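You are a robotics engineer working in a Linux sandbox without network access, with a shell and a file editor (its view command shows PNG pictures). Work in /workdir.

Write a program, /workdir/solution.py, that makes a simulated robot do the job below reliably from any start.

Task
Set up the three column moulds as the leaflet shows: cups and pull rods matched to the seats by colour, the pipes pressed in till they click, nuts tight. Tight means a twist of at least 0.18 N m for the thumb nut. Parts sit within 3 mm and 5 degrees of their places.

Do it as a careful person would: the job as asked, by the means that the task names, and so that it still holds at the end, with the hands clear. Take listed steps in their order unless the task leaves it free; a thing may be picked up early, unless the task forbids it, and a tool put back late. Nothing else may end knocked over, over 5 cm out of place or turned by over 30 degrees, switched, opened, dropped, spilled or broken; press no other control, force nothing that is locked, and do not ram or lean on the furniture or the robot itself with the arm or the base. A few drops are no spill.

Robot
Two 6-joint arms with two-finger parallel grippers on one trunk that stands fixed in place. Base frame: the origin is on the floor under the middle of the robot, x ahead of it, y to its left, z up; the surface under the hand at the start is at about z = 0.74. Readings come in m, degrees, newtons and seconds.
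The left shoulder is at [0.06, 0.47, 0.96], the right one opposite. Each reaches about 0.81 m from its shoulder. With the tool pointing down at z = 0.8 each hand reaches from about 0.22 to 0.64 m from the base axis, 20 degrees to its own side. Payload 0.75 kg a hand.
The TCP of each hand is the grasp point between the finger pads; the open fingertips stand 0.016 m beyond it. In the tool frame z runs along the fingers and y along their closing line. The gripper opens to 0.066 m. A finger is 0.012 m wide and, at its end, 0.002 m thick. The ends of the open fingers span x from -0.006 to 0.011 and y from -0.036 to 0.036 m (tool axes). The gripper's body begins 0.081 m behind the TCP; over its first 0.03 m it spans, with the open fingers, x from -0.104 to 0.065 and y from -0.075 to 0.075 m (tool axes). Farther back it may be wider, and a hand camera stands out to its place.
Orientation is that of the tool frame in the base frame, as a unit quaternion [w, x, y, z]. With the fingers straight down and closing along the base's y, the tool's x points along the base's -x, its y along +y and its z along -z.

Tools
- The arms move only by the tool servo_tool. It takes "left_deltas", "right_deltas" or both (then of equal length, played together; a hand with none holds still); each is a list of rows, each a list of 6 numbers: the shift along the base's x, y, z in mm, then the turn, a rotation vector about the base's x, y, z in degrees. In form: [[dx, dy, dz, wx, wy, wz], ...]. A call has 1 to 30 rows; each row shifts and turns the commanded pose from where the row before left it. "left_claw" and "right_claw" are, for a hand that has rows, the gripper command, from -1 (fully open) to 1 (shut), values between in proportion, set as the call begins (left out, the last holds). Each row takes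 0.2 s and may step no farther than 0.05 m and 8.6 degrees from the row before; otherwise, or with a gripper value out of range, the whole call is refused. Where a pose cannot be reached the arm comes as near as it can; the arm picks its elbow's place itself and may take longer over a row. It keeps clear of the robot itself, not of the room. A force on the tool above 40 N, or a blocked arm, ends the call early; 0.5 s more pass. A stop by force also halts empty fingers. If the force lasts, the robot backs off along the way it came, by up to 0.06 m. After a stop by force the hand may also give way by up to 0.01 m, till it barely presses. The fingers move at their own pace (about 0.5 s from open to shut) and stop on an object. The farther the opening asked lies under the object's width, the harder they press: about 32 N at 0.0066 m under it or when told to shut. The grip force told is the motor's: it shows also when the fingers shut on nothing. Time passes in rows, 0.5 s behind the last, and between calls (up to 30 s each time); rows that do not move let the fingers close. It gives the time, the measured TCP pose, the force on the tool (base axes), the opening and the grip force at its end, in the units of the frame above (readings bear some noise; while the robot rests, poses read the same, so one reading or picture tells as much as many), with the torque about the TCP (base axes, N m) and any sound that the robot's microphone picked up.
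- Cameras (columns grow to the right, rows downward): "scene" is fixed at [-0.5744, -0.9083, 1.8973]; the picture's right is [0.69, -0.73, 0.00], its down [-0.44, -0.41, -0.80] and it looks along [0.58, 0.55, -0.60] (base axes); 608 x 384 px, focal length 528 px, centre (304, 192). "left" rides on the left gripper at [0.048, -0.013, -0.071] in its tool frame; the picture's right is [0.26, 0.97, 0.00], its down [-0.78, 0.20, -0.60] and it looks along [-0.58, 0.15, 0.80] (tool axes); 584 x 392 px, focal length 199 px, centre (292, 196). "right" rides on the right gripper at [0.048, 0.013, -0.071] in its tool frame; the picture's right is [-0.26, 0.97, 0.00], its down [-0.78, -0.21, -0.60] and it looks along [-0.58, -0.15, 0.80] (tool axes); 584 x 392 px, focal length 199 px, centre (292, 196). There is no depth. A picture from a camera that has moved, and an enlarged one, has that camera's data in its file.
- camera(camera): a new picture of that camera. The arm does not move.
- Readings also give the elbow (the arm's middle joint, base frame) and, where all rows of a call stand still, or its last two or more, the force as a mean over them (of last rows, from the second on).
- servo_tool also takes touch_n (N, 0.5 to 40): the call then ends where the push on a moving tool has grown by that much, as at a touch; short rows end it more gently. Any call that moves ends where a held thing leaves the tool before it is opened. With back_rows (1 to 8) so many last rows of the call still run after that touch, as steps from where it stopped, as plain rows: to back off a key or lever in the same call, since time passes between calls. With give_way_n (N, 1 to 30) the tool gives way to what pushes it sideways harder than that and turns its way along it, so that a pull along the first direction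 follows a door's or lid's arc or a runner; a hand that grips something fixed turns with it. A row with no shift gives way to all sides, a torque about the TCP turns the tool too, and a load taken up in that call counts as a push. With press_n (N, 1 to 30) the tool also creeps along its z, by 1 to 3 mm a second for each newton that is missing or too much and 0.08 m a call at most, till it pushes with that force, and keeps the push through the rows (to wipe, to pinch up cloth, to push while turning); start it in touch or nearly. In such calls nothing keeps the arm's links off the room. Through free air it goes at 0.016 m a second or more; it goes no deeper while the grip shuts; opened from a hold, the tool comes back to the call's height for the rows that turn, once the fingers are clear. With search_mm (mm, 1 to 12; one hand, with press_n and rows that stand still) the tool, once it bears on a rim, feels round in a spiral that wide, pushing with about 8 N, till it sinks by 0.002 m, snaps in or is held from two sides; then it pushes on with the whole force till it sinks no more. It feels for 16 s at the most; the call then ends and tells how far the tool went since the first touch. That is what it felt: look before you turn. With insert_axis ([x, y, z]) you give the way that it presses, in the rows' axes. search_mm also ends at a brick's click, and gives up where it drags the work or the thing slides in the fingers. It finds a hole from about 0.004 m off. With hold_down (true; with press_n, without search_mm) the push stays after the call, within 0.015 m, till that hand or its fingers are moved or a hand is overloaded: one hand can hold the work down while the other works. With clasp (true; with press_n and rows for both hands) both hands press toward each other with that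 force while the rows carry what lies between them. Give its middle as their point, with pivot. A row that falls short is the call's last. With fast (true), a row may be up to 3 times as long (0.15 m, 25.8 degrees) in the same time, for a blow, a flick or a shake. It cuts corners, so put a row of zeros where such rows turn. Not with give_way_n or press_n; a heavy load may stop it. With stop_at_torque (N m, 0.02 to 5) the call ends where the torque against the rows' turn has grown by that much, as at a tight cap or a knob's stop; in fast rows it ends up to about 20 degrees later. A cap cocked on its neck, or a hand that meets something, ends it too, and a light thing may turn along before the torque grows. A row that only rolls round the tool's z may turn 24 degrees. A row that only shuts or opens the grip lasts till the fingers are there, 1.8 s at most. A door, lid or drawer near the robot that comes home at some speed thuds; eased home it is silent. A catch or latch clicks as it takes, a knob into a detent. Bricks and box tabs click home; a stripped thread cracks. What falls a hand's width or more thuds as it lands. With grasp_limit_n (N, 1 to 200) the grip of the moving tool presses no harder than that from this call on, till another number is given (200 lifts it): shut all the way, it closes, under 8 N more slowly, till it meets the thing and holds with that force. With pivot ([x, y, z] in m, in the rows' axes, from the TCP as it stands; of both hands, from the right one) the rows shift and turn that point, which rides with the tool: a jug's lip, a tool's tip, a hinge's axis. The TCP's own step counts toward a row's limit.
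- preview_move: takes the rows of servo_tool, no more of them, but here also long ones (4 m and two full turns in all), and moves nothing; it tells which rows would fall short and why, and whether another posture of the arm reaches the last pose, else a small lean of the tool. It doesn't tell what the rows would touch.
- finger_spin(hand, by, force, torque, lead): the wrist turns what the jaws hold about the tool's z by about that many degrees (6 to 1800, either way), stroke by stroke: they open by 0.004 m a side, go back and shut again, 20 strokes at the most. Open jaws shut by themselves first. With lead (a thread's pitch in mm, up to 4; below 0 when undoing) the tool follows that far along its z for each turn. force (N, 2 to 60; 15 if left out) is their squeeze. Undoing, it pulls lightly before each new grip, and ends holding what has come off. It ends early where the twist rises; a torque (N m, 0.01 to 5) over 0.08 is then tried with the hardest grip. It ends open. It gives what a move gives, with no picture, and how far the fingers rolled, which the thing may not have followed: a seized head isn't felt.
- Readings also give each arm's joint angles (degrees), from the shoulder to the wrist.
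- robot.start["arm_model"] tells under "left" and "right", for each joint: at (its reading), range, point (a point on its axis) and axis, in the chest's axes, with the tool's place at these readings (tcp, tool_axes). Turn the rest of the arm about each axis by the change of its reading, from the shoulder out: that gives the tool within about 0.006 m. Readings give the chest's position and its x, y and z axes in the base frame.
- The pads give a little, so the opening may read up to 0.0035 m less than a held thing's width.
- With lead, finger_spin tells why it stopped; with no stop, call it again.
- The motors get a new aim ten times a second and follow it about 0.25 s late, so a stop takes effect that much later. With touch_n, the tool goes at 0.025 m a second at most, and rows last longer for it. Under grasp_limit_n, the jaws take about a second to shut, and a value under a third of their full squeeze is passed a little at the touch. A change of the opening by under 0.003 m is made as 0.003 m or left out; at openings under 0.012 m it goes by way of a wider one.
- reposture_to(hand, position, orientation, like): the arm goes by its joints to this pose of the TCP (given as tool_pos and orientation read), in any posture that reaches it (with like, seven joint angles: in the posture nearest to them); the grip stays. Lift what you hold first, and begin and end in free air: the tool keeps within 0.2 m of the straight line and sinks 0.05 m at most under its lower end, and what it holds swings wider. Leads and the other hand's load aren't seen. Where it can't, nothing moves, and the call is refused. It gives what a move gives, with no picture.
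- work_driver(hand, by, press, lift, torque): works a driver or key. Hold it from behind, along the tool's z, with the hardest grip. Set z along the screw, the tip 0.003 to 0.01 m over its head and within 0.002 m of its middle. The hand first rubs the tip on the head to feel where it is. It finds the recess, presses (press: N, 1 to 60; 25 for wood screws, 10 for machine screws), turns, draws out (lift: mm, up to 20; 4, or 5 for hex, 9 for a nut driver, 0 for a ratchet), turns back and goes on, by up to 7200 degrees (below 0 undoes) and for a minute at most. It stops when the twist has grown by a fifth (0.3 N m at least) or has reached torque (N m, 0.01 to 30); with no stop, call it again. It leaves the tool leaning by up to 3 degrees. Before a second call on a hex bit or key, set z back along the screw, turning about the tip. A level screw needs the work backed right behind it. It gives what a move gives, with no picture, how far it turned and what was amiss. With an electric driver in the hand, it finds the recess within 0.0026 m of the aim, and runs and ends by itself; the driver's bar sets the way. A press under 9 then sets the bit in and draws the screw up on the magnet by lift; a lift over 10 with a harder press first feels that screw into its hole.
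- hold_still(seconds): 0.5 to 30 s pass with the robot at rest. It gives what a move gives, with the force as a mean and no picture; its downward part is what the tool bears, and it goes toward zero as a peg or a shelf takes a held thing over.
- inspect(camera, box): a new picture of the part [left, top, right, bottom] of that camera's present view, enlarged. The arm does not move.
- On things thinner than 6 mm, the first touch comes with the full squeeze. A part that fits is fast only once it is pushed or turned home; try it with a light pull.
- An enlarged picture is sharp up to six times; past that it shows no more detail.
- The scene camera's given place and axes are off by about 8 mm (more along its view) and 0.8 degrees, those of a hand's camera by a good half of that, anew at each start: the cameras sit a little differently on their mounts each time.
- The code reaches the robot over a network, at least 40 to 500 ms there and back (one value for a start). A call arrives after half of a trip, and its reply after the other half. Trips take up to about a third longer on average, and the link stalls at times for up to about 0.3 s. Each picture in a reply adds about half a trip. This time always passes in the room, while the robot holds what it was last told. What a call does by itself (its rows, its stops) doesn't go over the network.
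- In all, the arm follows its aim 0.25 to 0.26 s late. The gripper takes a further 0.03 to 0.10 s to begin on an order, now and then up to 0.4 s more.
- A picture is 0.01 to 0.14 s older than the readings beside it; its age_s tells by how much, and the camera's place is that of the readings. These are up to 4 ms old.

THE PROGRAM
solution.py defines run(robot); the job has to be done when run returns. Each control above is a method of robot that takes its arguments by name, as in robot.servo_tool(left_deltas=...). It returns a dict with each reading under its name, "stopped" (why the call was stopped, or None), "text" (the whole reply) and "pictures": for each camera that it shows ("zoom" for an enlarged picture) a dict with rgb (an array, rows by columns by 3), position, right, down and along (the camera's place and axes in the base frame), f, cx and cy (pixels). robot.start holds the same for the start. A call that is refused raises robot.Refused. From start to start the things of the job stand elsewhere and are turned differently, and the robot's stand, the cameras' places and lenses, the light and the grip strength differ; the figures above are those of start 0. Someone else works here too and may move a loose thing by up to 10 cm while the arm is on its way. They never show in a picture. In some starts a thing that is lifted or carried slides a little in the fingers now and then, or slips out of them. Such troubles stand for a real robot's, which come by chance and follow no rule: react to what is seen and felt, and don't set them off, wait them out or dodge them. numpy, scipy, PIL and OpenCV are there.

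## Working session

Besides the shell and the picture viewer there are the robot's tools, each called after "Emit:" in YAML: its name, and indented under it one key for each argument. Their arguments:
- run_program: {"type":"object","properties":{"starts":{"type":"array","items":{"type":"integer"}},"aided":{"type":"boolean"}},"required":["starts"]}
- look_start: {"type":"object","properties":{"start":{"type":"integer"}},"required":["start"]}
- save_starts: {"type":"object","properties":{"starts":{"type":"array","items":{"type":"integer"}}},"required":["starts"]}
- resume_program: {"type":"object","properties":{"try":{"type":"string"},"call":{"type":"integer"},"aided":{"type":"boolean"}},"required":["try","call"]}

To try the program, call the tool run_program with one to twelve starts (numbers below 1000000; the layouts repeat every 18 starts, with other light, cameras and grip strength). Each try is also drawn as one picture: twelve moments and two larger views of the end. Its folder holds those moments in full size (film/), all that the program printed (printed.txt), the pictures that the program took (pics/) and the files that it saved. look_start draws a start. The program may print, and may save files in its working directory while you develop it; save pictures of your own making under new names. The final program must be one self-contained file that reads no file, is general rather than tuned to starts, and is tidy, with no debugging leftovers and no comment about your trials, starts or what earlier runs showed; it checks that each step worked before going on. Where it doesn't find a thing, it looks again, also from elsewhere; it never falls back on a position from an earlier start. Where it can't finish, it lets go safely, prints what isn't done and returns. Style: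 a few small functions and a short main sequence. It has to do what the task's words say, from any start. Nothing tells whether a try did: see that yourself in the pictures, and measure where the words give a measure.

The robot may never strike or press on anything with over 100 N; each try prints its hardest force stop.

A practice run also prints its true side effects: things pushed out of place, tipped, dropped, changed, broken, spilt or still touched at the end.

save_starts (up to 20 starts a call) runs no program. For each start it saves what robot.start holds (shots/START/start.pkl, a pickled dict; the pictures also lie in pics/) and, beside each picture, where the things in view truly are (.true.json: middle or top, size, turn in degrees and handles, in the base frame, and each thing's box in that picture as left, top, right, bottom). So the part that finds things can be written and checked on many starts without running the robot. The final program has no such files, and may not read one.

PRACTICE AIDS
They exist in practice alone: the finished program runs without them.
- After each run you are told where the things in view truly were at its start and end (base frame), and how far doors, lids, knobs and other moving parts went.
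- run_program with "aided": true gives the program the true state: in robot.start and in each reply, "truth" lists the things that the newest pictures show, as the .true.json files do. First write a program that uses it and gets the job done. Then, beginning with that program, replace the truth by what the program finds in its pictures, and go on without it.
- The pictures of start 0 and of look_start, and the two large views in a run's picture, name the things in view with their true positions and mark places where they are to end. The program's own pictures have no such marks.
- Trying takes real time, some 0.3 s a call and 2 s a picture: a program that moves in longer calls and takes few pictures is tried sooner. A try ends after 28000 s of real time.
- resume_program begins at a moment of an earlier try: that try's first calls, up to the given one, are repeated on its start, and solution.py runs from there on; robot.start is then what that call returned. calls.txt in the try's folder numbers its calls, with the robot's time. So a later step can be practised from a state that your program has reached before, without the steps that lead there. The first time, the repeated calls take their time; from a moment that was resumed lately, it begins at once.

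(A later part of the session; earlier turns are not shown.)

```bash
cd /workdir; W=190 ./lg 022_start1 | awk '/== put_pipe/,/== end/' | head -150
```

```text
== put_pipe ('blue',) call 94 t 168 cpu 22
 #95 t170 R3, c: -1.0} [526.5 -191.9 827.1] F [1.64, 1.26, -3.62] o 65.7 
 #96 t174 R14} [526.9 -190.9 875.7] F [1.6, 1.4, -2.8] o 65.7 
fetch pipe 5.25 ('left', 24) relay
 #97 t182 R23, c: -1.0} [301.6 -378.5 1048.8] F [3.7, -0.1, 2.7] o 65.7 
 look #98 right fin:0.85/69(0.1) bas:0.66/273(0.3) rod:0.65/29(0.2) bra:0.93/111(0.1) nut:0.80/27(0.1) rod:0.51/55(0.3) cup:0.66/36(0.3)
 #99 t185 L9, c: -0.88} [557.8 190.5 903.7] F [-8.2, 3.6, 0.4] o 61.9 
 look #100 left fin:1.00/81(0.1) bas:0.77/63(2.5) pip:0.88/114(1.2) col:0.73/127(1.2) cup:0.86/21(0.3)
 #101 t188 L10} [556.8 188.3 892. ] F [-1.2, 2.1, 2.3] o 61.9 
 look #102 left fin:1.00/81(0.1) bas:0.72/66(0.1) pip:0.88/122(0.2) col:0.68/137(0.2)
 #103 t192 L11} [556.3 187.8 864.9] F [-0.2, 0.3, 2.5] o 61.9 
 #104 t194 L7} [556.3 187.7 862.8] F [-1.3, 2.0, 1.0] o 61.9 
 #105 t195 L3, c: 1.0} [556.1 188.2 862.1] F [-1.61, 1.54, 2.71] o 42.8 
 #106 t197 L5} [554.7 188.9 893.1] F [0.7, -0.3, -5.2] o 42.8 
 look #107 left bas:0.69/65(0.3) pip:0.74/155(1.7) col:0.72/135(0.1)
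in hand pipe [1.5 -0.7 0.5 -0.3 -0.6 -0. ] 32.1
 ~ pipe tilt 0.3 true [558. 195. 836.] 88.0 0 err [2.1 -1.1 -0.9]
 #108 t202 L17} [367.7 -84.7 887.3] F [0.5, -0.3, 1.7] o 42.8 
 look #109 left bas:0.78/222(0.4) pip:0.61/203(0.2)
 look #110 right bas:0.80/467(0.5) pip:0.66/130(0.4)
 #111 t205 L10} [365. -79.9 866. ] F [1.9, -1.6, 1.3] o 42.8 
 #112 t207 L8} [365.9 -81.9 861.2] F [-2.8, 4.2, 1.1] o 42.8 
lowered pipe -3.0 [0.5 -0.2 -0.5]
 ~ pipe tilt 0.2 true [371. -76. 805.] 58.0 0 err [-0.2 1.1 1.4]
 #113 t209 L3, c: -0.88} [365.7 -82.3 861.2] F [-2.53, 4.22, 1.45] o 61.7 
 #114 t212 L13} [366.3 -82.9 903.4] F [3.9, -8.2, -2.2] o 61.7 
 look #115 left fin:0.92/116(0.0) bas:0.72/503(0.3) pip:0.62/210(1.3)
 look #116 right bas:0.83/418(0.3) pip:0.70/193(0.2)
released pipe 0.7 [-0.4 0.6 -0.6 0.4 0.2 -30. ]
 ~ pipe tilt 0.4 true [371. -76. 804.] 58.0 0 err [0.3 0.7 0.5]
fetch pipe 0.09 ('right', 0) 
 #117 t215 L8, c: -1.0} [300.6 149.4 1054.5] F [2.4, -4.7, 1.7] o 65.9 
 look #118 left fin:0.96/83(0.1) bas:0.68/267(0.9) pip:0.96/24(0.2) col:0.61/47(0.2) pip:0.57/51(0.3) col:0.64/74(0.1) cup:0.54/37(0.1)
 #119 t219 R13, c: -0.88} [374. -78.8 900.9] F [-7.1, -7.8, -1.0] o 61.7 
 look #120 right fin:0.95/69(0.1) bas:0.76/329(0.6) pip:0.86/107(0.4) cup:0.71/65(0.1) nut:0.93/38(0.5) cup:0.78/34(0.1)
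 #121 t222 R9} [378.7 -82.2 890.7] F [1.1, 1.0, 2.0] o 61.7 
 look #122 right fin:0.94/69(0.1) bas:0.74/335(0.3) pip:0.83/112(0.4) cup:0.70/67(0.1) nut:0.92/34(0.2) cup:0.78/34(0.2)
 #123 t224 R9} [377.5 -83.3 887.5] F [3.1, 3.5, -1.7] o 61.7 
 #124 t226 R7} [376.5 -82.6 887.7] F [2.9, 3.6, -1.0] o 61.7 
 #125 t228 R6} [375.6 -81.5 888. ] F [-0.7, 0.1, -1.9] o 61.7 
 #126 t231 R11} [376.6 -81.3 863.7] F [-0.5, -1.4, 2.6] o 61.7 
 #127 t233 R7} [375.6 -81.8 859.4] F [-2.0, -2.9, 1.7] o 61.7 
 #128 t235 R3, c: 1.0} [375.5 -81.8 859.3] F [-1.42, -2.15, 1.76] o 42.7 
 #129 t236 R5} [375.4 -81.8 892.7] F [0.2, -0.6, -4.4] o 42.7 
 look #130 right bas:0.69/220(0.1) pip:0.67/131(1.3) cup:0.81/30(0.1) nut:0.93/39(0.2) cup:0.77/29(0.1)
in hand pipe [-0.7 0.5 1. -0. 0.5 -0. ] 31.3
 ~ pipe tilt 0.4 true [371. -76. 838.] 58.0 0 err [0.1 1.2 1.4]
 #131 t239 R7} [525.2 -190.8 927.8] F [-4.8, -2.9, -0.9] o 0.0 {'stopped': 'stopped in row 7 (right hand): the held thing left the tool; the commanded pose is now the measured one', 'stopped
!! Trying again: the right arm was stopped: stopped in row 7 (right hand): the held thing left the tool; the commanded pose is now the measured one
!! Trying again: the pipe is not in the fingers
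 #132 t241 R3, c: -1.0} [524.9 -190.7 927.9] F [-5.4, -2.92, -1.37] o 66.1 
 #133 t245 R14} [524.8 -190.6 974.3] F [-13.3, -8.0, -4.1] o 66.1 
 #134 t247 R8, c: -1.0} [428.6 -255.1 1023.5] F [6.8, 4.0, 2.3] o 66.1 
 look #135 right fin:0.95/107(0.0) bas:0.80/411(0.2) bra:0.94/282(0.1) cup:0.67/61(0.2) cup:0.83/76(0.2) cup:0.65/81(0.6) rod:0.67/46(1.2) rod:0.70/77(0.2)
 #136 t251 R6, c: -1.0} [306.6 -125.7 1132.7] F [-3.6, -7.3, -5.8] o 66.1 
 look #137 right fin:0.96/109(0.1) bas:0.72/406(0.2) bra:0.97/269(0.2) cup:0.69/52(0.2) cup:0.75/54(0.2) cup:0.64/52(0.1) col:0.77/87(0.3) col:0.74/93(0.0) col:0.77/63(0.1) rod:0.61/36(0.2) 
found pipe 0.73 [361.5 -167.3 766.2] 90.05
fetch pipe 3.88 ('right', 36) 
 #138 t258 R11, c: -0.88} [346. -127. 835.7] F [-4.8, -10.0, 1.6] o 61.9 
 look #139 right fin:0.87/69(0.1) bas:0.74/211(0.2) pip:0.97/78(0.7) nut:0.93/57(0.3) cup:0.77/44(0.7) cup:0.66/33(0.2)
 #140 t261 R10} [343.5 -124.5 816.4] F [-3.1, -8.8, 3.4] o 61.9 
 look #141 right fin:0.89/69(0.1) bas:0.64/206(0.2) pip:0.91/93(0.1) nut:0.89/53(0.1)
 #142 t265 R12} [344.2 -123.8 779.4] F [-2.9, -5.3, 2.7] o 61.9 
 #143 t267 R7} [342.9 -123.3 776.6] F [-4.0, -6.9, 3.4] o 61.9 
 #144 t269 R7} [343.3 -123.3 776.3] F [0.0, 1.1, 0.4] o 61.9 
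 #145 t270 R3, c: 1.0} [344.3 -123.6 776.4] F [0.81, 2.03, 1.1] o 42.5 
 #146 t272 R5} [344.5 -122.7 809.7] F [4.7, 9.2, -5.3] o 42.5 
 look #147 right bas:0.64/118(0.2) pip:0.13/34(3.0) nut:0.95/61(0.1)
in hand pipe [0. -0. 0. 0. 0. 0.] 31.9
 ~ pipe tilt 90.3 true [361. -166. 799.] -158.0 90 err [0.5 0.6 1.6]
 #148 t279 R29} [521.7 -184.9 926.2] F [7.7, 8.1, -1.7] o 42.5 
 look #149 right bas:0.63/208(0.6) pip:0.70/168(6.0)
 look #150 left fin:0.96/29(0.0) bas:0.70/450(0.2) cup:0.74/97(0.3) pip:0.38/76(1.9)
 #151 t283 R11} [521.9 -187.2 912.7] F [0.3, 0.0, 1.9] o 42.5 
 look #152 right bas:0.62/223(0.4) pip:0.70/175(0.1)
 look #153 left fin:0.95/21(0.0) bas:0.70/393(0.2) cup:0.72/89(0.1) pip:0.51/68(7.8)
 #154 t286 R10} [521.9 -186.6 907.7] F [10.8, 10.1, -1.2] o 42.5 
 #155 t288 R5} [521.9 -186.8 907.8] F [9.5, 10.2, -1.6] o 42.5 
 #156 t289 R4} [521.9 -186.9 907.6] F [10.6, 10.6, -0.8] o 42.5 
 #157 t291 R5} [521.9 -186.8 907.8] F [11.0, 11.0, -1.4] o 42.5 
 #158 t293 R5} [521.8 -186.9 908.1] F [3.1, 2.0, -2.5] o 42.5 
 #159 t294 R4} [521.8 -187. 908.3] F [4.4, 3.8, -2.9] o 42.5 
 #160 t296 R4} [521.9 -186.8 908.4] F [8.9, 8.9, -1.3] o 42.5 
lined up pipe [0.1 0.3 -0.3 0.3 0.1 -44.9]
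 ~ pipe tilt 0.4 true [524. -184. 854.] -43.0 1 err [0.9 1.8 3. ]
 #161 t298 R9} [521.4 -186.2 902.2] F [1.4, 0.5, 7.2] o 42.5 
lowered pipe 12.3 [-1.2 -0.5 17.2]
 ~ pipe tilt 0.4 true [523. -183. 847.] -43.0 2 err [0.5 1.7 2.3]
 #162 t301 R10} [525.2 -189.8 901. ] F [3.2, 4.1, 14.4] o 42.5 
lowered pipe 2.0 [1.9 6.5 16.2]
 ~ pipe tilt 1.6 true [526. -185. 847.] -43.0 4 err [-1.6 3.6 3.3]
 #163 t304 R12} [524.5 -191.3 900.4] F [1.5, 2.2, 17.8] o 42.5 
lowered pipe -3.5 [3.2 9. 15.7]
 ~ pipe tilt 3.1 true [525. -185. 847.] -43.0 5 err [-3.3 5.1 3.8]
 #164 t305 R5} [524.6 -192.6 900.2] F [3.54, 2.43, 7.91] o 42.5 
pressed 6 [0. -1.3 -0.3] 
 #165 t307 R5} [524.5 -194.2 897.9] F [3.67, 0.69, 9.41] o 42.5 
pressed 10 [-0.1 -2.9 -2.7] 
 #166 t309 R5} [523.6 -194.7 894.2] F [-4.1, -7.74, 9.94] o 42.5 
pressed 14 [-1.1 -3.5 -6.5] 
 #167 t310 R5} [523.6 -194.3 892.7] F [1.88, 1.81, -0.38] o 42.5 
 #168 t313 R3, c: -0.88} [523.6 -194.3 892.7] F [1.61, 1.37, -0.01] o 62.5 
 #169 t316 R11} [523.5 -193.6 922.5] F [3.8, 3.1, -2.9] o 62.5 
 look #170 right fin:0.93/112(0.1) bas:0.69/235(0.4) pip:0.14/203(1.1)
 look #171 left fin:0.94/18(0.1) bas:0.69/444(0.3) pip:0.83/85(1.2)
released pipe 0.83 [0.7 0.7 -0. -0.2 1.9 -0. ]
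 ~ pipe tilt 1.9 true [527. -194. 836.] -44.0 10 err [3.3 -5.2 8.5]
 #172 t323 R28, c: 1.0} [532.3 -214.5 935.2] F [13.7, 6.8, 1.0] o 0.0 
 look #173 right bas:0.69/313(0.8) pip:0.21/332(1.9)
 look #174 left fin:0.95/21(0.1) bas:0.70/440(0.2) pip:0.37/195(0.0)
 #175 t327 R11} [532.5 -214.5 912.1] F [8.9, 4.3, -0.6] o 0.0 
 #176 t329 R9} [530.9 -214.8 906.9] F [3.3, 1.5, 1.4] o 0.0 
 #177 t331 R6} [531.5 -214. 907.2] F [1.7, 0.9, 0.2] o 0.0 
 #178 t334 R9} [531.7 -214.3 897.2] F [3.2, 1.1, 2.5] o 0.0 
 #179 t335 R5} [530.6 -215.1 892.8] F [-2.76, -1.39, 1.27] o 0.0 
pressed 6 [-1.2 -0.9 -4.5] 
 #180 t337 R5} [529.2 -216.1 887. ] F [-1.34, -0.44, 2.15] o 0.0 
pressed 10 [-2.8 -2. -10.4] 
 #181 t338 R5} [529.5 -216.3 886.2] F [-0.39, -0.38, 0.18] o 0.0 
 #182 t342 R13} [528.6 -217. 921.2] F [-0.5, 0.2, -3.7] o 0.0 
!! Trying again: a pipe does not click
 #183 t343 R3, c: -1.0} [528.7 -216.9 922.4] F [1.3, 0.5, -3.42] o 66.1 
 #184 t347 R14} [529.2 -216.1 969.9] F [-12.0, -6.6, -3.9] o 66.1 
 #185 t348 R1, c: 1.0} [531.4 -215. 934.8] F [8.4, 5.2, -0.4] o 0.0 
 look #186 right bas:0.71/310(0.7) pip:0.23/327(1.9)
 look #187 left fin:0.95/21(0.0) bas:0.70/440(0.1) pip:0.06/195(0.1)
 #188 t352 R11} [530.3 -215.6 907.8] F [-5.5, -2.8, -0.3] o 0.0 
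 #189 t354 R6} [531.9 -214.5 906.7] F [-6.5, -3.9, -0.6] o 0.0 
 #190 t356 R9} [533.5 -213.9 901. ] F [1.0, 0.8, 2.7] o 0.0 
 #191 t358 R5} [533.6 -213.2 897. ] F [-0.05, 0.09, 1.16] o 0.0 
pressed 6 [0.1 0.7 -4. ] 
 #192 t360 R5} [531.6 -214.7 894. ] F [-5.29, -2.39, 0.37] o 0.0 
pressed 10 [-2.1 -0.9 -7.1] 
 #193 t361 R5} [532.6 -213.9 894.1] F [3.36, 2.13, -0.44] o 0.0 
 #194 t364 R13} [533.2 -212.1 933.7] F [-0.7, 0.0, -3.7] o 0.0 
!! Trying again: a pipe does not click
 #195 t367 R3, c: -1.0} [534.2 -212.4 933.9] F [1.09, 0.42, 0.49] o 66.1 
 #196 t370 R14} [535.5 -211.8 985.1] F [-13.3, -7.9, -4.0] o 66.1 
 #197 t371 R2, c: 1.0} [531.5 -214.6 934.8] F [14.1, 6.5, 1.5] o 0.0 
 look #198 right bas:0.69/304(0.3) pip:0.24/330(1.8)
 look #199 left fin:0.94/21(0.0) bas:0.71/438(0.1) pip:0.06/195(0.1)
 #200 t375 R11} [532.2 -215.5 908.7] F [0.4, -0.5, 2.6] o 0.0 
 #201 t377 R7} [531.4 -215. 906.1] F [-1.7, -1.4, 0.5] o 0.0 
 #202 t379 R7} [531.4 -216.1 906.2] F [-9.7, -5.2, -1.6] o 0.0 
 #203 t381 R6} [531.6 -215.6 906.4] F [-4.8, -2.6, -1.4] o 0.0 
 #204 t382 R5} [531.4 -215.1 906.6] F [-3.8, -2.1, -0.1] o 0.0 
 #205 t385 R9} [531.5 -214.5 899.1] F [2.4, 1.2, 1.7] o 0.0 
 #206 t387 R5} [531.5 -214.5 898.8] F [3.95, 1.62, 1.86] o 0.0 
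pressed 6 [-0. -0. -0.3] 
 #207 t388 R5} [530.2 -215.1 895.6] F [-0.02, 0.09, 1.48] o 0.0 
```

```bash
cd /workdir; ./vw 022_start1 147 149 150 152 153 170
```

```text
(no output)
```

View /workdir/tmp/a.png

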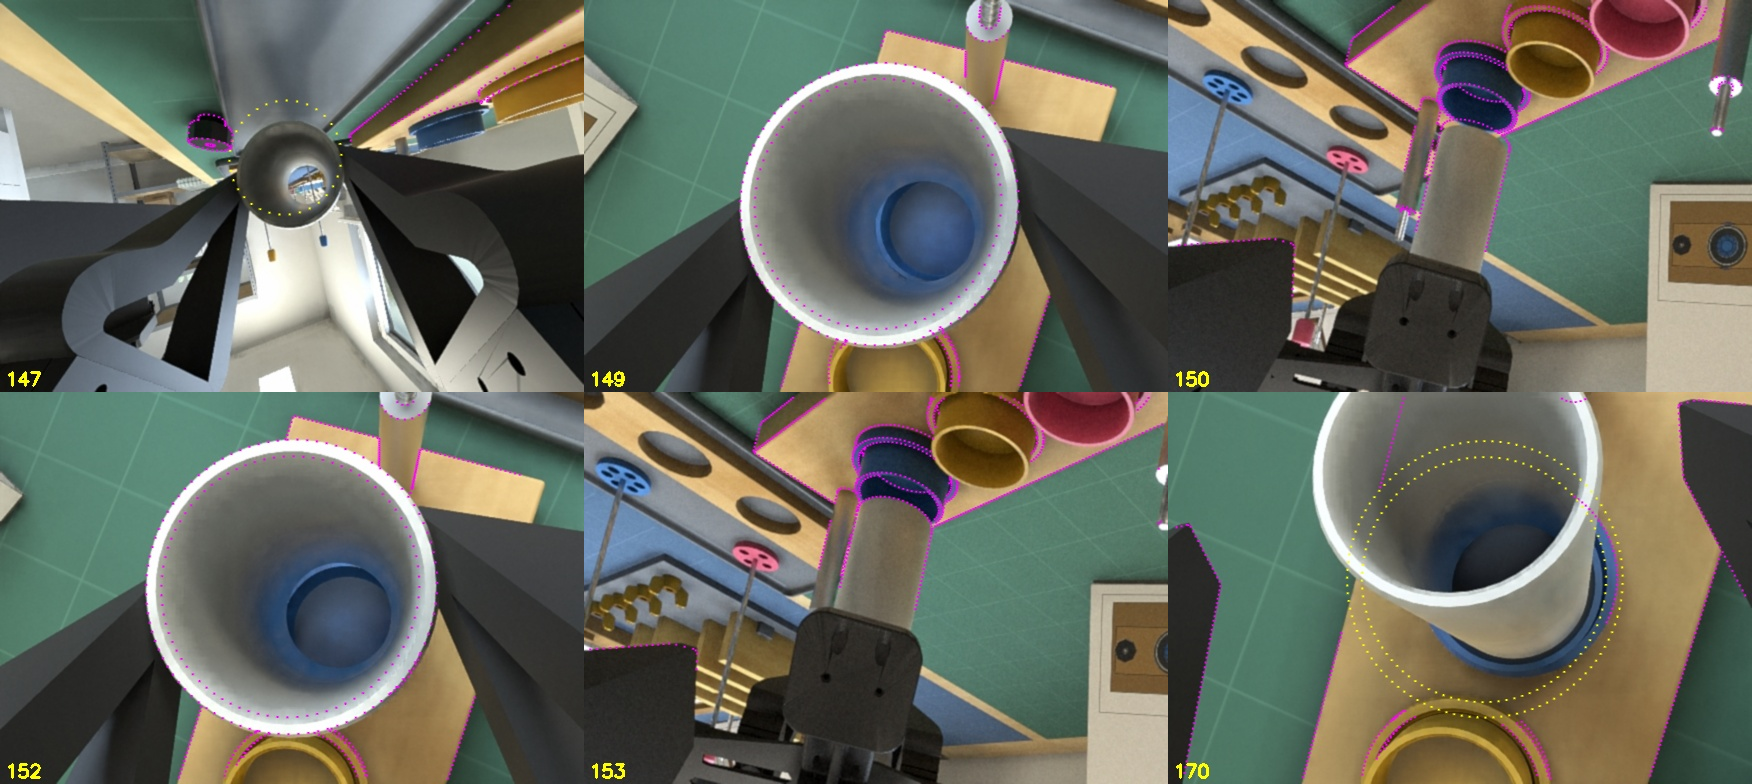

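```bash
cd /workdir; grep -E '^(==|!!|fetch|strokes|tight|released|found)' runs/022_start3/log.txt | cut -c1-170 | tail -n +17 | head -50; W=190 ./lg 022_start3 | awk '/== put_nut \(137/,/== end/' | head -120
```

```text
found pipe 0.68 [430.9 223.7 804.8] 0.16
== put_cup ('pink',) call 9 t 28 cpu 16
fetch pink cup 0.37 ('right', 12) 
released pink cup 0.8 [-0.1  0.3  0.   0.1 -0.2 29.3]
== put_cup ('yellow',) call 37 t 85 cpu 19
fetch yellow cup 0.21 ('right', 0) 
!! Trying again: the yellow cup is not where it was
found yellow cup 0.86 [ 375.6 -100.7  757.4] 0.2
fetch yellow cup 0.21 ('right', 0) 
released yellow cup 0.73 [ -0.5   0.9   0.1  -0.   -0.1 135.5]
== put_cup ('blue',) call 69 t 150 cpu 22
fetch blue cup 0.32 ('right', 12) 
released blue cup 0.81 [ -0.5   0.5  -0.    0.   -0.1 -15.4]
== put_pipe ('blue',) call 96 t 206 cpu 24
fetch pipe 5.13 ('left', 24) relay
released pipe 0.69 [  1.9   1.4  -1.6   0.4   0.2 -29.4]
fetch pipe 0.0 ('right', 0) 
released pipe 0.84 [ 0.5  0.1 -0.2 -0.2  0.1 -0. ]
== put_pipe ('yellow',) call 160 t 343 cpu 32
fetch pipe 5.36 ('left', 12) relay
released pipe 0.75 [  0.8   0.6  -0.3  -0.1  -0.  -30.5]
fetch pipe 0.32 ('right', 12) 
released pipe 0.84 [-0.  -0.1  0.   0.2  0.1 -0. ]
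== put_pipe ('pink',) call 222 t 470 cpu 39
fetch pipe 3.39 ('left', 36) 
released pipe 0.79 [-0.1 -0.4 -0.1 -0.5  0.  -0. ]
== put_brace () call 256 t 542 cpu 42
fetch brace 1.52 ('right', 0) 
released brace 0.79 [ 0.9 -0.2  0.1 -0.1  0.1  0. ]
== put_nut (-137,) call 299 t 637 cpu 46
fetch nut 5.5 ('right', 24) 
released nut 0.83 [  0.5  -4.    6.7   0.6  -0.1 -91.3]
!! Trying again: the nut does not stand at its place
fetch nut 4.18 ('left', 24) 
released nut 0.88 [  0.3  -0.1   6.5   0.1   0.3 -89.3]
strokes 3.14 left 24.0 45.0
tight at 0.69
== put_nut (137,) call 564 t 1307 cpu 60
fetch nut 3.08 ('right', 12) 
!! Trying again: the nut is not where it was
found nut 0.9 [ 299.5 -235.1  753.3] 15.74
fetch nut 2.89 ('right', 12) 
!! Trying again: the base is not where it was
!!    ~~~~~~~~~~~~~^^
== end call 595 t 1376 cpu 66
== put_nut (137,) call 564 t 1307 cpu 60
fetch nut 3.08 ('right', 12) 
 #565 t1312 L8, c: -1.0} [303.4 173.7 1049.4] F [3.7, -2.2, 2.4] o 65.9 
 look #566 left fin:0.97/67(0.1) bas:0.69/196(0.5) nut:0.81/42(0.6) col:0.73/68(0.9) pip:0.56/36(0.1) col:0.73/70(0.3) cup:0.60/23(0.2) bra:0.67/111(0.1)
 #567 t1317 R18, c: -0.35} [305.8 -233. 805.2] F [0.9, 0.3, 1.7] o 45.0 
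 look #568 right fin:0.97/63(0.0) bas:0.79/76(0.7) nut:0.47/63(0.8) rod:0.92/13(0.3)
!! Trying again: the nut is not where it was
 #569 t1320 R3, c: -1.0} [305.3 -233.1 804. ] F [1.72, 0.99, 2.11] o 66.0 
 #570 t1324 R14} [306.2 -232.7 854.5] F [0.0, -0.4, -4.8] o 66.0 
 #571 t1326 R5, c: -1.0} [303.3 -215.4 1021.3] F [0.6, -1.2, -3.6] o 66.0 
 look #572 right fin:0.89/102(0.0) bas:0.77/341(0.5) bra:0.74/91(0.5) cup:0.32/12(0.1) cup:0.47/19(0.8) cup:0.41/45(0.4) pip:0.68/68(0.3) rod:0.67/34(0.4) rod:0.68/63(0.1) rod:0.67/46(0.1)
 #573 t1330 R6, c: -1.0} [308.5 -401.7 1026.8] F [3.3, 1.6, 2.3] o 66.0 
 look #574 right fin:0.95/101(0.0) bas:0.90/94(1.0) rod:0.68/65(0.4) rod:0.57/95(0.2) rod:0.59/80(0.1)
 #575 t1333 R4, c: -1.0} [318.2 -323.2 1134.9] F [-2.5, -2.7, -4.8] o 66.0 
 look #576 right fin:0.94/102(0.0) bas:0.74/274(0.8) bra:0.66/125(0.4) cup:0.50/28(0.2) cup:0.30/30(0.3) cup:0.35/33(0.2) pip:0.82/23(0.2) pip:0.87/17(0.0) rod:0.71/64(0.3) rod:0.60/78(0.1) 
 #577 t1338 R10, c: -1.0} [301.7 -31.8 1018.8] F [-2.2, -8.1, -1.1] o 66.0 
 look #578 right fin:0.94/101(0.0) bas:0.73/377(0.3) bra:0.58/177(0.2) cup:0.49/43(0.1) cup:0.44/44(0.2) cup:0.45/41(0.1) col:0.82/117(0.8) col:0.80/121(0.3) pip:0.57/64(0.1) pip:0.74/70(0.3
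found nut 0.9 [299.5 -235.1 753.3] 15.74
fetch nut 2.89 ('right', 12) 
 #579 t1342 R8, c: -0.35} [309. -229.8 819.2] F [3.0, 5.9, -4.1] o 45.0 
 look #580 right fin:0.98/63(0.0) bas:0.78/67(0.6) nut:0.51/60(0.8) rod:0.94/17(0.2)
 #581 t1347 R12} [302.6 -234. 787.3] F [-1.1, -1.9, 0.9] o 45.0 
 look #582 right fin:0.77/63(0.0) bas:0.77/67(0.4) nut:0.56/72(0.5)
 #583 t1351 R10} [305.6 -229.6 792.8] F [0.6, -0.7, -3.9] o 45.0 
 #584 t1353 R7} [305.2 -231.4 793.8] F [-0.6, -2.9, -3.0] o 45.0 
 #585 t1356 R11} [303.8 -231.6 767.1] F [0.3, 0.8, 2.9] o 45.0 
 #586 t1358 R3, c: 1.0} [304. -231.3 766.8] F [0.46, 0.9, 2.76] o 25.7 
 #587 t1360 R5} [304.9 -231. 803. ] F [-0.9, -0.7, -4.5] o 25.7 
 look #588 right bas:0.83/33(0.6) nut:0.68/62(0.8) rod:0.99/14(0.0)
in hand nut [0.7 -0.3 -0.2 0.5 0.8 0. ] 33.0
 ~ nut tilt 15.0 true [309. -244. 787.] -70.0 17 err [1.1 0.3 -0.9]
 #589 t1364 R11} [535.6 -236. 905.9] F [-12.8, -5.1, -1.8] o 25.7 
 look #590 right nut:0.54/180(0.2)
 look #591 left fin:0.93/36(0.0) nut:1.00/80(1.0)
!! Trying again: the base is not where it was
 #592 t1369 R11} [536.5 -234.9 932.2] F [-3.3, -2.4, -3.7] o 25.7 
 #593 t1376 R28} [357.6 21.6 794.8] F [1.0, 2.5, 2.1] o 25.7 
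 look #594 right nut:0.84/178(0.2)
 look #595 left 
!! ~~~~~~~~~~~~~^^
 File "solution.py", line 1140, in tidy_up
 self.set_down(arm, homes[0] if homes else shift(*part.middle()[:2], TRAY))
 ~~~~~~~~~~~~~^^^^^^^^^^^^^^^^^^^^^^^^^^^^^^^^^^^^^^^^^^^^^^^^^^^^^^^^^^^^^
 File "solution.py", line 1127, in set_down
 self.sight(arm, T, [])
 ~~~~~~~~~~^^^^^^^^^^^^
 File "solution.py", line 1075, in sight
 seen = self.watch(arm, [*guides, part], np.r_[part.points(), apply(rim @ shift(z=-.02), foot)])
 File "solution.py", line 918, in watch
 return {part: max(view.fits[part].quality for view in views) for part in (self.base, *parts)}
 ~~~^^^^^^^^^^^^^^^^^^^^^^^^^^^^^^^^^^^^^^^^^^^
 File "solution.py", line 918, in <genexpr>
 return {part: max(view.fits[part].quality for view in views) for part in (self.base, *parts)}
 ~~~~~~~~~^^^^^^
KeyError: <<run_path>.Part object at 0x7f6f898227b0>

== end call 595 t 1376 cpu 66
```

```bash
cd /workdir; W=150 ./lg 022_start8 | grep -v '^ #' | head -40; ./vw 022_start8 2 8 10 12 14 16
```

```text
 look #0 left fin:1.00/83(12.1)
 look #0 right fin:0.99/69(4.3)
== search () call 0 t 0 cpu 1
 look #3 right fin:1.00/102(0.1)
found base 0.78 [496.7 -14.7 803.5] 0.0
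found brace 0.96 [454.4 -247.2 749.1] 0.26
found pink cup 0.96 [370.7 25.7 756.8] 0.47
found yellow cup 0.84 [368.8 -54. 756.8] 0.3
found blue cup 0.73 [372.8 104.9 757. ] 0.49
found yellow rod 0.67 [342. -322.2 833.2] 0.59
found blue rod 0.68 [429.1 -310.5 832.7] 0.57
found nut 0.78 [390.9 -126.5 753.1] 1.3
 look #5 right fin:0.97/104(0.1) bas:0.80/273(5.1) bra:0.93/265(1.1) cup:0.85/28(0.8) rod:0.59/85(1.7) rod:0.66/71(0.1) nut:0.90/40(0.2)
found pink rod 0.64 [566.2 -321.8 832.6] 0.39
 look #7 right fin:1.00/69(0.1) bas:0.68/338(2.8) rod:0.90/16(0.7) rod:0.80/23(0.2) bra:0.91/132(0.3) nut:0.83/41(0.1) rod:0.77/56(0.5) cup:0.96/46(0.
 look #9 left fin:0.98/122(0.4) bas:0.71/529(19.1) bra:0.97/90(0.7) cup:0.71/75(1.0) cup:0.64/70(0.7) cup:0.60/75(0.3) nut:0.91/40(0.2)
found collar 0.64 [543.7 228.9 760.8] 0.73
found collar 0.63 [451.2 229.6 761.2] 0.68
found collar 0.59 [359.4 230.9 760.4] 0.81
found pipe 0.81 [359.4 310.7 805. ] 0.46
found pipe 0.7 [449.6 308.4 805.6] 0.52
 look #11 left fin:0.98/123(0.2) bas:0.76/314(1.1) cup:0.75/24(0.6) cup:0.76/44(0.5) col:0.62/93(1.0) col:0.57/94(0.9) col:0.52/102(0.4) pip:0.91/86(2
found pipe 0.6 [540.1 309.7 804.9] 0.53
 look #13 left fin:0.93/83(0.2) bas:0.63/346(2.1) pip:0.80/45(0.2) col:0.65/61(0.3) cup:0.61/34(0.5) pip:0.62/36(1.0) cup:0.51/47(0.6)
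 look #15 right fin:1.00/102(0.0) bas:0.83/514(0.3) bra:0.98/270(0.3) cup:0.92/94(0.2) cup:0.87/94(0.1) cup:0.83/86(0.1) col:0.66/64(0.6) rod:0.73/45(
 look #17 right fin:0.99/102(0.0) bas:0.82/416(0.8) bra:0.98/368(0.4) cup:0.58/24(0.4) cup:0.83/87(0.3) rod:0.75/62(0.1) rod:0.69/86(0.1) rod:0.61/78(
 look #19 right fin:0.99/104(0.0) bas:0.81/614(0.2) bra:0.98/300(0.3) rod:0.68/45(0.9) rod:0.67/51(0.2) nut:0.74/14(0.2)
 look #21 right fin:0.97/103(0.0) bas:0.80/278(0.4) bra:0.99/211(0.3) rod:0.74/78(0.1) rod:0.53/96(0.2)
 look #23 right fin:1.00/69(0.1) bas:0.67/341(0.6) rod:0.86/20(0.2) rod:0.76/23(0.1) bra:0.95/132(0.2) nut:0.83/41(0.1) rod:0.73/56(0.2) cup:0.94/46(0
 look #25 left fin:0.95/120(0.1) bas:0.71/498(0.9) bra:0.94/31(0.1) cup:0.76/93(0.1) cup:0.71/89(0.1) cup:0.66/94(0.2) col:0.56/82(0.2) col:0.58/109(0
 look #27 left fin:0.97/117(0.1) bas:0.76/480(0.9) col:0.65/114(0.3) col:0.73/116(0.2) col:0.75/25(0.2) pip:0.78/79(0.9) pip:0.68/87(2.4)
 look #29 left fin:0.93/83(0.1) bas:0.64/345(0.2) pip:0.88/38(0.1) col:0.63/47(0.1) cup:0.48/24(0.2) pip:0.69/37(0.1) cup:0.45/43(0.2)
 look #31 right fin:0.95/104(0.0) bas:0.74/61(0.5) bra:0.94/205(0.1) rod:0.71/70(0.3) rod:0.66/91(0.1) rod:0.66/54(0.2)
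 look #33 right fin:0.98/102(0.0) bra:0.97/174(0.3) rod:0.64/54(0.3) rod:0.58/76(0.2)
 look #35 right fin:0.97/69(0.1) bas:0.68/344(0.3) rod:0.89/15(0.2) rod:0.70/23(0.1) bra:0.92/124(0.2) nut:0.83/41(0.0) rod:0.76/56(0.1) cup:0.99/46(0
 look #37 left fin:0.98/118(0.0) bas:0.63/286(0.6) cup:0.84/80(0.3) cup:0.75/87(0.3) col:0.58/104(0.2) col:0.61/122(0.1) col:0.65/125(0.3) pip:0.85/10
 look #39 left fin:0.97/120(0.1) bas:0.78/226(0.5) col:0.68/118(0.4) col:0.63/131(0.2) pip:1.00/14(0.1) pip:0.82/108(0.3) pip:0.75/100(0.4)
 look #41 left fin:0.89/119(0.0) bas:0.69/72(0.9) col:0.61/36(0.2) col:0.54/110(0.2) col:0.65/114(0.3) pip:0.72/103(0.6) pip:0.73/75(0.1) pip:0.64/67(
 look #43 left fin:0.99/107(0.0) bas:0.83/12(0.9) col:0.53/114(0.6) col:0.72/53(0.3) pip:0.69/98(0.5) pip:0.69/86(0.7)
!! Trying again: cannot find: nut[ WARN:0@0.012] global loadsave.cpp:275 findDecoder imread_('runs/022_start8/v0002.jpg'): can't open/read file: check file path/integrity
Traceback (most recent call last):
  File "/workdir/./vw", line 6, in <module>
    ims.append(cv2.resize(cv2.imread(p),(584,392)))
               ~~~~~~~~~~^^^^^^^^^^^^^^^^^^^^^^^^^
cv2.error: OpenCV(4.12.0) /io/opencv/modules/imgproc/src/resize.cpp:4208: error: (-215:Assertion failed) !ssize.empty() in function 'resize'
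```

View /workdir/tmp/a.png

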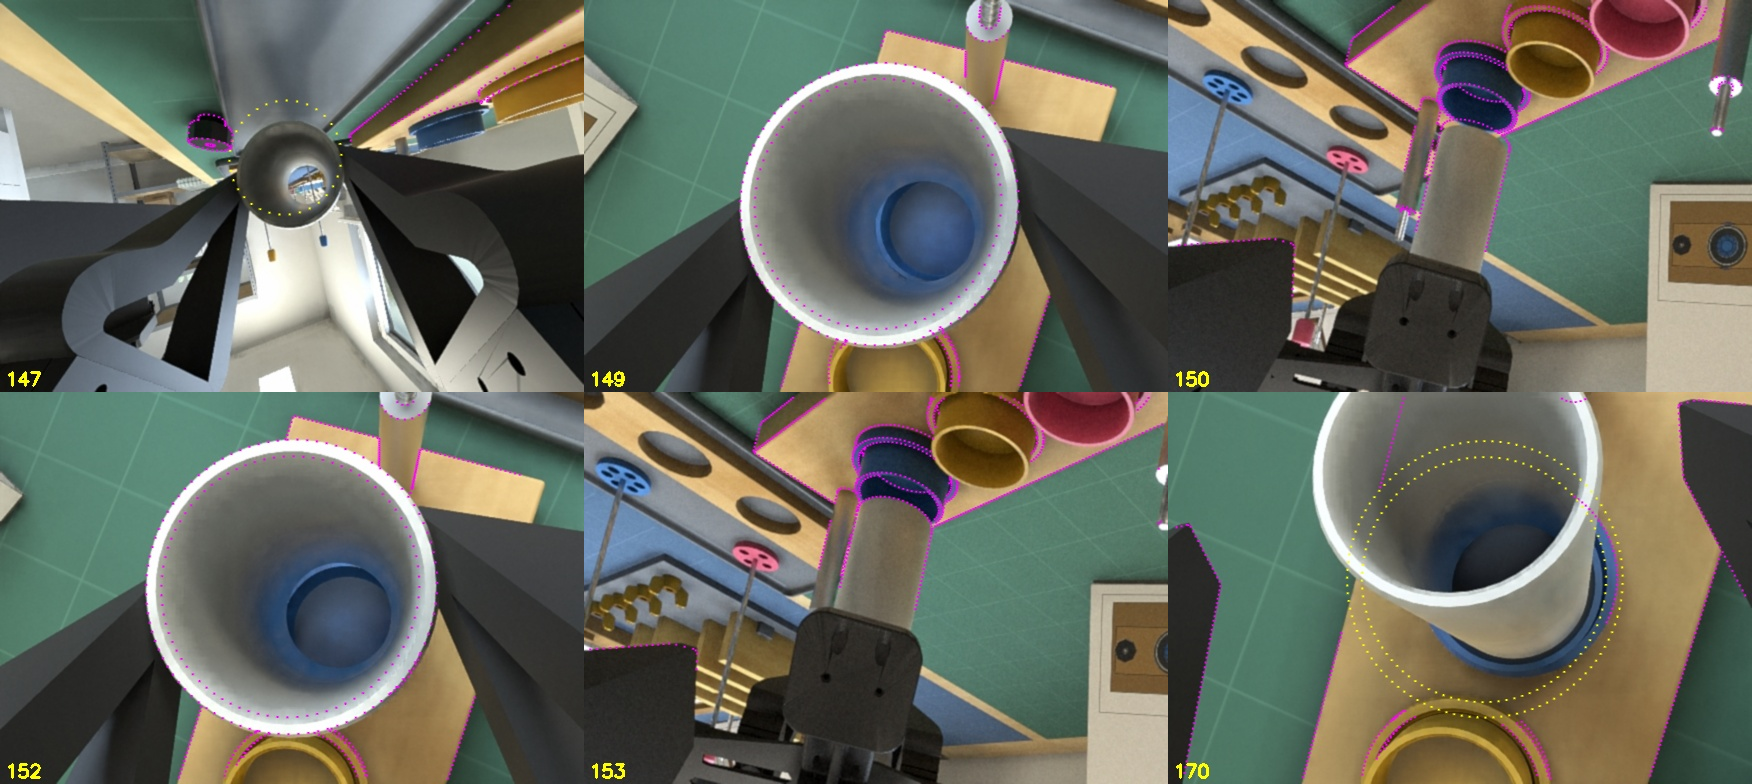

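```bash
cd /workdir; ./vw 022_start8 3 9 15 25; cp tmp/a.png tmp/b.png; W=190 ./lg 022_start3 | awk '/== put_nut \(-137/,/strokes/' | head -70;  ./vw 022_start3 568 580 582 588 590 591
```

```text
== put_nut (-137,) call 299 t 637 cpu 46
fetch nut 5.5 ('right', 24) 
 #300 t642 R10, c: -0.35} [396.8 -209.8 805.3] F [2.3, 0.4, 2.2] o 45.0 
 look #301 right fin:0.98/63(0.0) bas:0.81/143(0.7) nut:0.50/58(0.6) nut:0.89/56(0.5)
 #302 t646 R11} [392.7 -213.5 781.6] F [0.5, 0.6, 2.1] o 45.0 
 look #303 right fin:0.99/63(0.0) bas:0.83/71(0.3) nut:0.54/69(0.7) nut:0.86/61(0.4)
 #304 t649 R7} [393.1 -213. 780.3] F [1.1, 1.0, 1.6] o 45.0 
 #305 t652 R10} [393. -213.4 763.5] F [-5.3, -4.6, 2.1] o 45.0 
 #306 t654 R6} [395.5 -210.7 762.5] F [1.9, 1.6, 0.6] o 45.0 
 #307 t657 R7} [394.7 -211.2 762.6] F [-1.2, -0.1, -0.4] o 45.0 
 #308 t658 R3, c: 1.0} [394.8 -212.2 762.5] F [-0.03, 0.4, 0.48] o 25.9 
 #309 t660 R5} [394.9 -213. 797.8] F [1.9, 1.0, -2.6] o 25.9 
 look #310 right bas:0.82/85(0.4) nut:0.68/55(1.1) nut:0.88/58(0.6)
in hand nut [-0.5 -0.8 -0.5 -0.7 0.2 0. ] 32.9
 ~ nut tilt 1.4 true [394. -230. 788.] 90.0 0 err [0.5 0.4 -1.4]
 #311 t668 R28} [505.7 18. 912. ] F [-11.1, -12.2, -0.6] o 25.9 
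 look #312 right bas:1.00/13(0.7) nut:0.53/174(0.3)
 look #313 left bas:0.65/39(0.3) nut:0.89/89(1.8)
 #314 t673 R10} [506.7 25. 903.8] F [7.5, 7.9, 0.5] o 25.9 
 look #315 right nut:0.51/174(0.2)
 look #316 left bas:0.68/58(0.3) nut:0.90/92(0.5)
 #317 t677 R8} [505.7 23.6 892.6] F [4.2, 5.9, -2.2] o 25.9 
 #318 t679 R8} [508.2 23.9 905.7] F [-4.6, -4.4, -0.9] o 25.9 
 #319 t682 R11} [506. 21.3 885.9] F [3.3, 3.8, 3.7] o 25.9 
 #320 t686 R11} [504.7 21.5 890.3] F [-3.1, -4.7, -3.9] o 26.0 
 #321 t688 R8} [505.9 22.7 894.8] F [-2.4, -3.5, -3.5] o 26.0 
 #322 t691 R6} [507.4 23.2 897.5] F [-0.6, -0.8, -2.5] o 26.0 
 #323 t693 R5} [507.6 22.8 895.4] F [13.8, 13.1, -0.5] o 26.0 
lined up nut [-0.4 0.8 -0.3 0.1 0.1 -90. ]
 ~ nut tilt 0.1 true [512. 19. 879.] -83.0 1 err [1.8 2.1 0.2]
 #324 t695 R9} [508.2 23.2 892.6] F [11.2, 11.6, 2.4] o 26.0 
lowered nut 4.0 [-1.2 1.9 12.3]
 ~ nut tilt 1.0 true [513. 20. 876.] -84.0 2 err [1.9 2.3 0.1]
 #325 t698 R8} [507.1 22.3 901.1] F [-11.8, -13.0, -1.9] o 26.0 
 look #326 right nut:0.55/175(0.3)
 look #327 left bas:0.68/73(1.4) nut:0.88/92(0.3)
 #328 t702 R9} [505.9 21.4 891.5] F [2.3, 2.7, 1.1] o 26.0 
 #329 t705 R9} [506.5 21.6 900.7] F [-12.9, -12.1, -1.6] o 26.0 
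 #330 t708 R9} [505. 21. 891.7] F [0.6, -1.8, 1.3] o 26.0 
 #331 t711 R10} [508. 23.5 902.1] F [7.9, 8.9, 0.9] o 25.9 
 #332 t713 R8} [505.6 21.5 892.1] F [8.3, 7.3, -0.6] o 25.9 
 #333 t716 R9} [506.9 23.1 904.2] F [7.08, 7.58, 0.58] o 25.9 
 #334 t719 R10} [502. 20.2 886.4] F [5.3, 4.5, 0.9] o 26.0 
lined up nut [1.2 -4.1 -8.8 -0.2 -1.3 -89.9]
 ~ nut tilt 1.2 true [506. 16. 870.] -83.0 0 err [2. 1.2 -0.3]
 #335 t722 R8} [503.8 20.9 886.6] F [-14.8, -14.9, 2.8] o 26.0 
lowered nut 4.0 [0.7 -2.5 7. ]
 ~ nut tilt 1.5 true [507. 16. 870.] -83.0 0 err [1.4 0.5 -1.6]
 #336 t724 R8} [504.4 21.4 886.4] F [-14.0, -14.0, 4.3] o 26.0 
lowered nut 1.0 [0.3 -1.9 6.9]
 ~ nut tilt 1.7 true [508. 17. 871.] -83.0 1 err [0.9 1. -0.5]
 #337 t726 R3, c: -0.35} [507.8 22.5 879.8] F [1.01, 1.26, 2.3] o 45.0 
 #338 t730 R13} [508. 23.6 919. ] F [-5.3, -6.0, -0.2] o 45.0 
 look #339 right fin:0.87/75(0.2) bas:0.01/46(0.0) nut:0.25/234(5.9)
 look #340 left bas:0.33/63(0.3) nut:0.83/134(2.2)
released nut 0.83 [0.5 -4. 6.7 0.6 -0.1 -91.3]
 ~ nut tilt 0.5 true [505. 16. 870.] -89.0 0 err [1.2 0.5 -0.3]
!! Trying again: the nut does not stand at its place
fetch nut 4.18 ('left', 24) 
 #341 t737 R21, c: -1.0} [309.5 -397.1 1049.7] F [3.6, 1.5, 2.9] o 66.0 
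 look #342 right fin:0.76/67(0.0) bas:0.64/234(1.1) rod:0.65/29(0.2) rod:0.70/52(0.2) pip:0.59/39(0.3) bra:0.67/129(0.5) cup:0.67/23(0.2)
 #343 t741 L8, c: -0.35} [504.9 18.1 915.7] F [-10.0, 8.6, -0.8] o 44.9 
 look #344 left fin:0.97/62(0.0) bas:0.59/150(2.1) nut:0.90/69(1.4) pip:0.85/40(1.5) bra:0.66/99(0.7) pip:0.77/22(1.0)
 #345 t745 L10} [503.6 19.3 903.6] F [11.4, -10.5, -0.9] o 44.9 
 look #346 left fin:0.99/62(0.1) bas:0.71/138(0.3) nut:0.87/74(0.3) pip:0.87/44(0.0) bra:0.65/81(0.2) pip:0.84/23(0.0)
 #347 t748 L7} [504.4 19.2 903.6] F [11.4, -10.7, -1.1] o 44.9 
 #348 t751 L10} [504.5 19.6 888.3] F [-0.6, 0.8, 2.1] o 44.9 
 #349 t753 L7} [504.3 19.1 883.3] F [-9.5, 8.4, 0.5] o 44.9 
 #350 t755 L3, c: 1.0} [505.1 19.5 883.7] F [-7.56, 6.18, -0.03] o 26.0 
 #351 t757 L5} [504.3 19.4 914.6] F [0.4, -1.1, -4.6] o 26.0 
```

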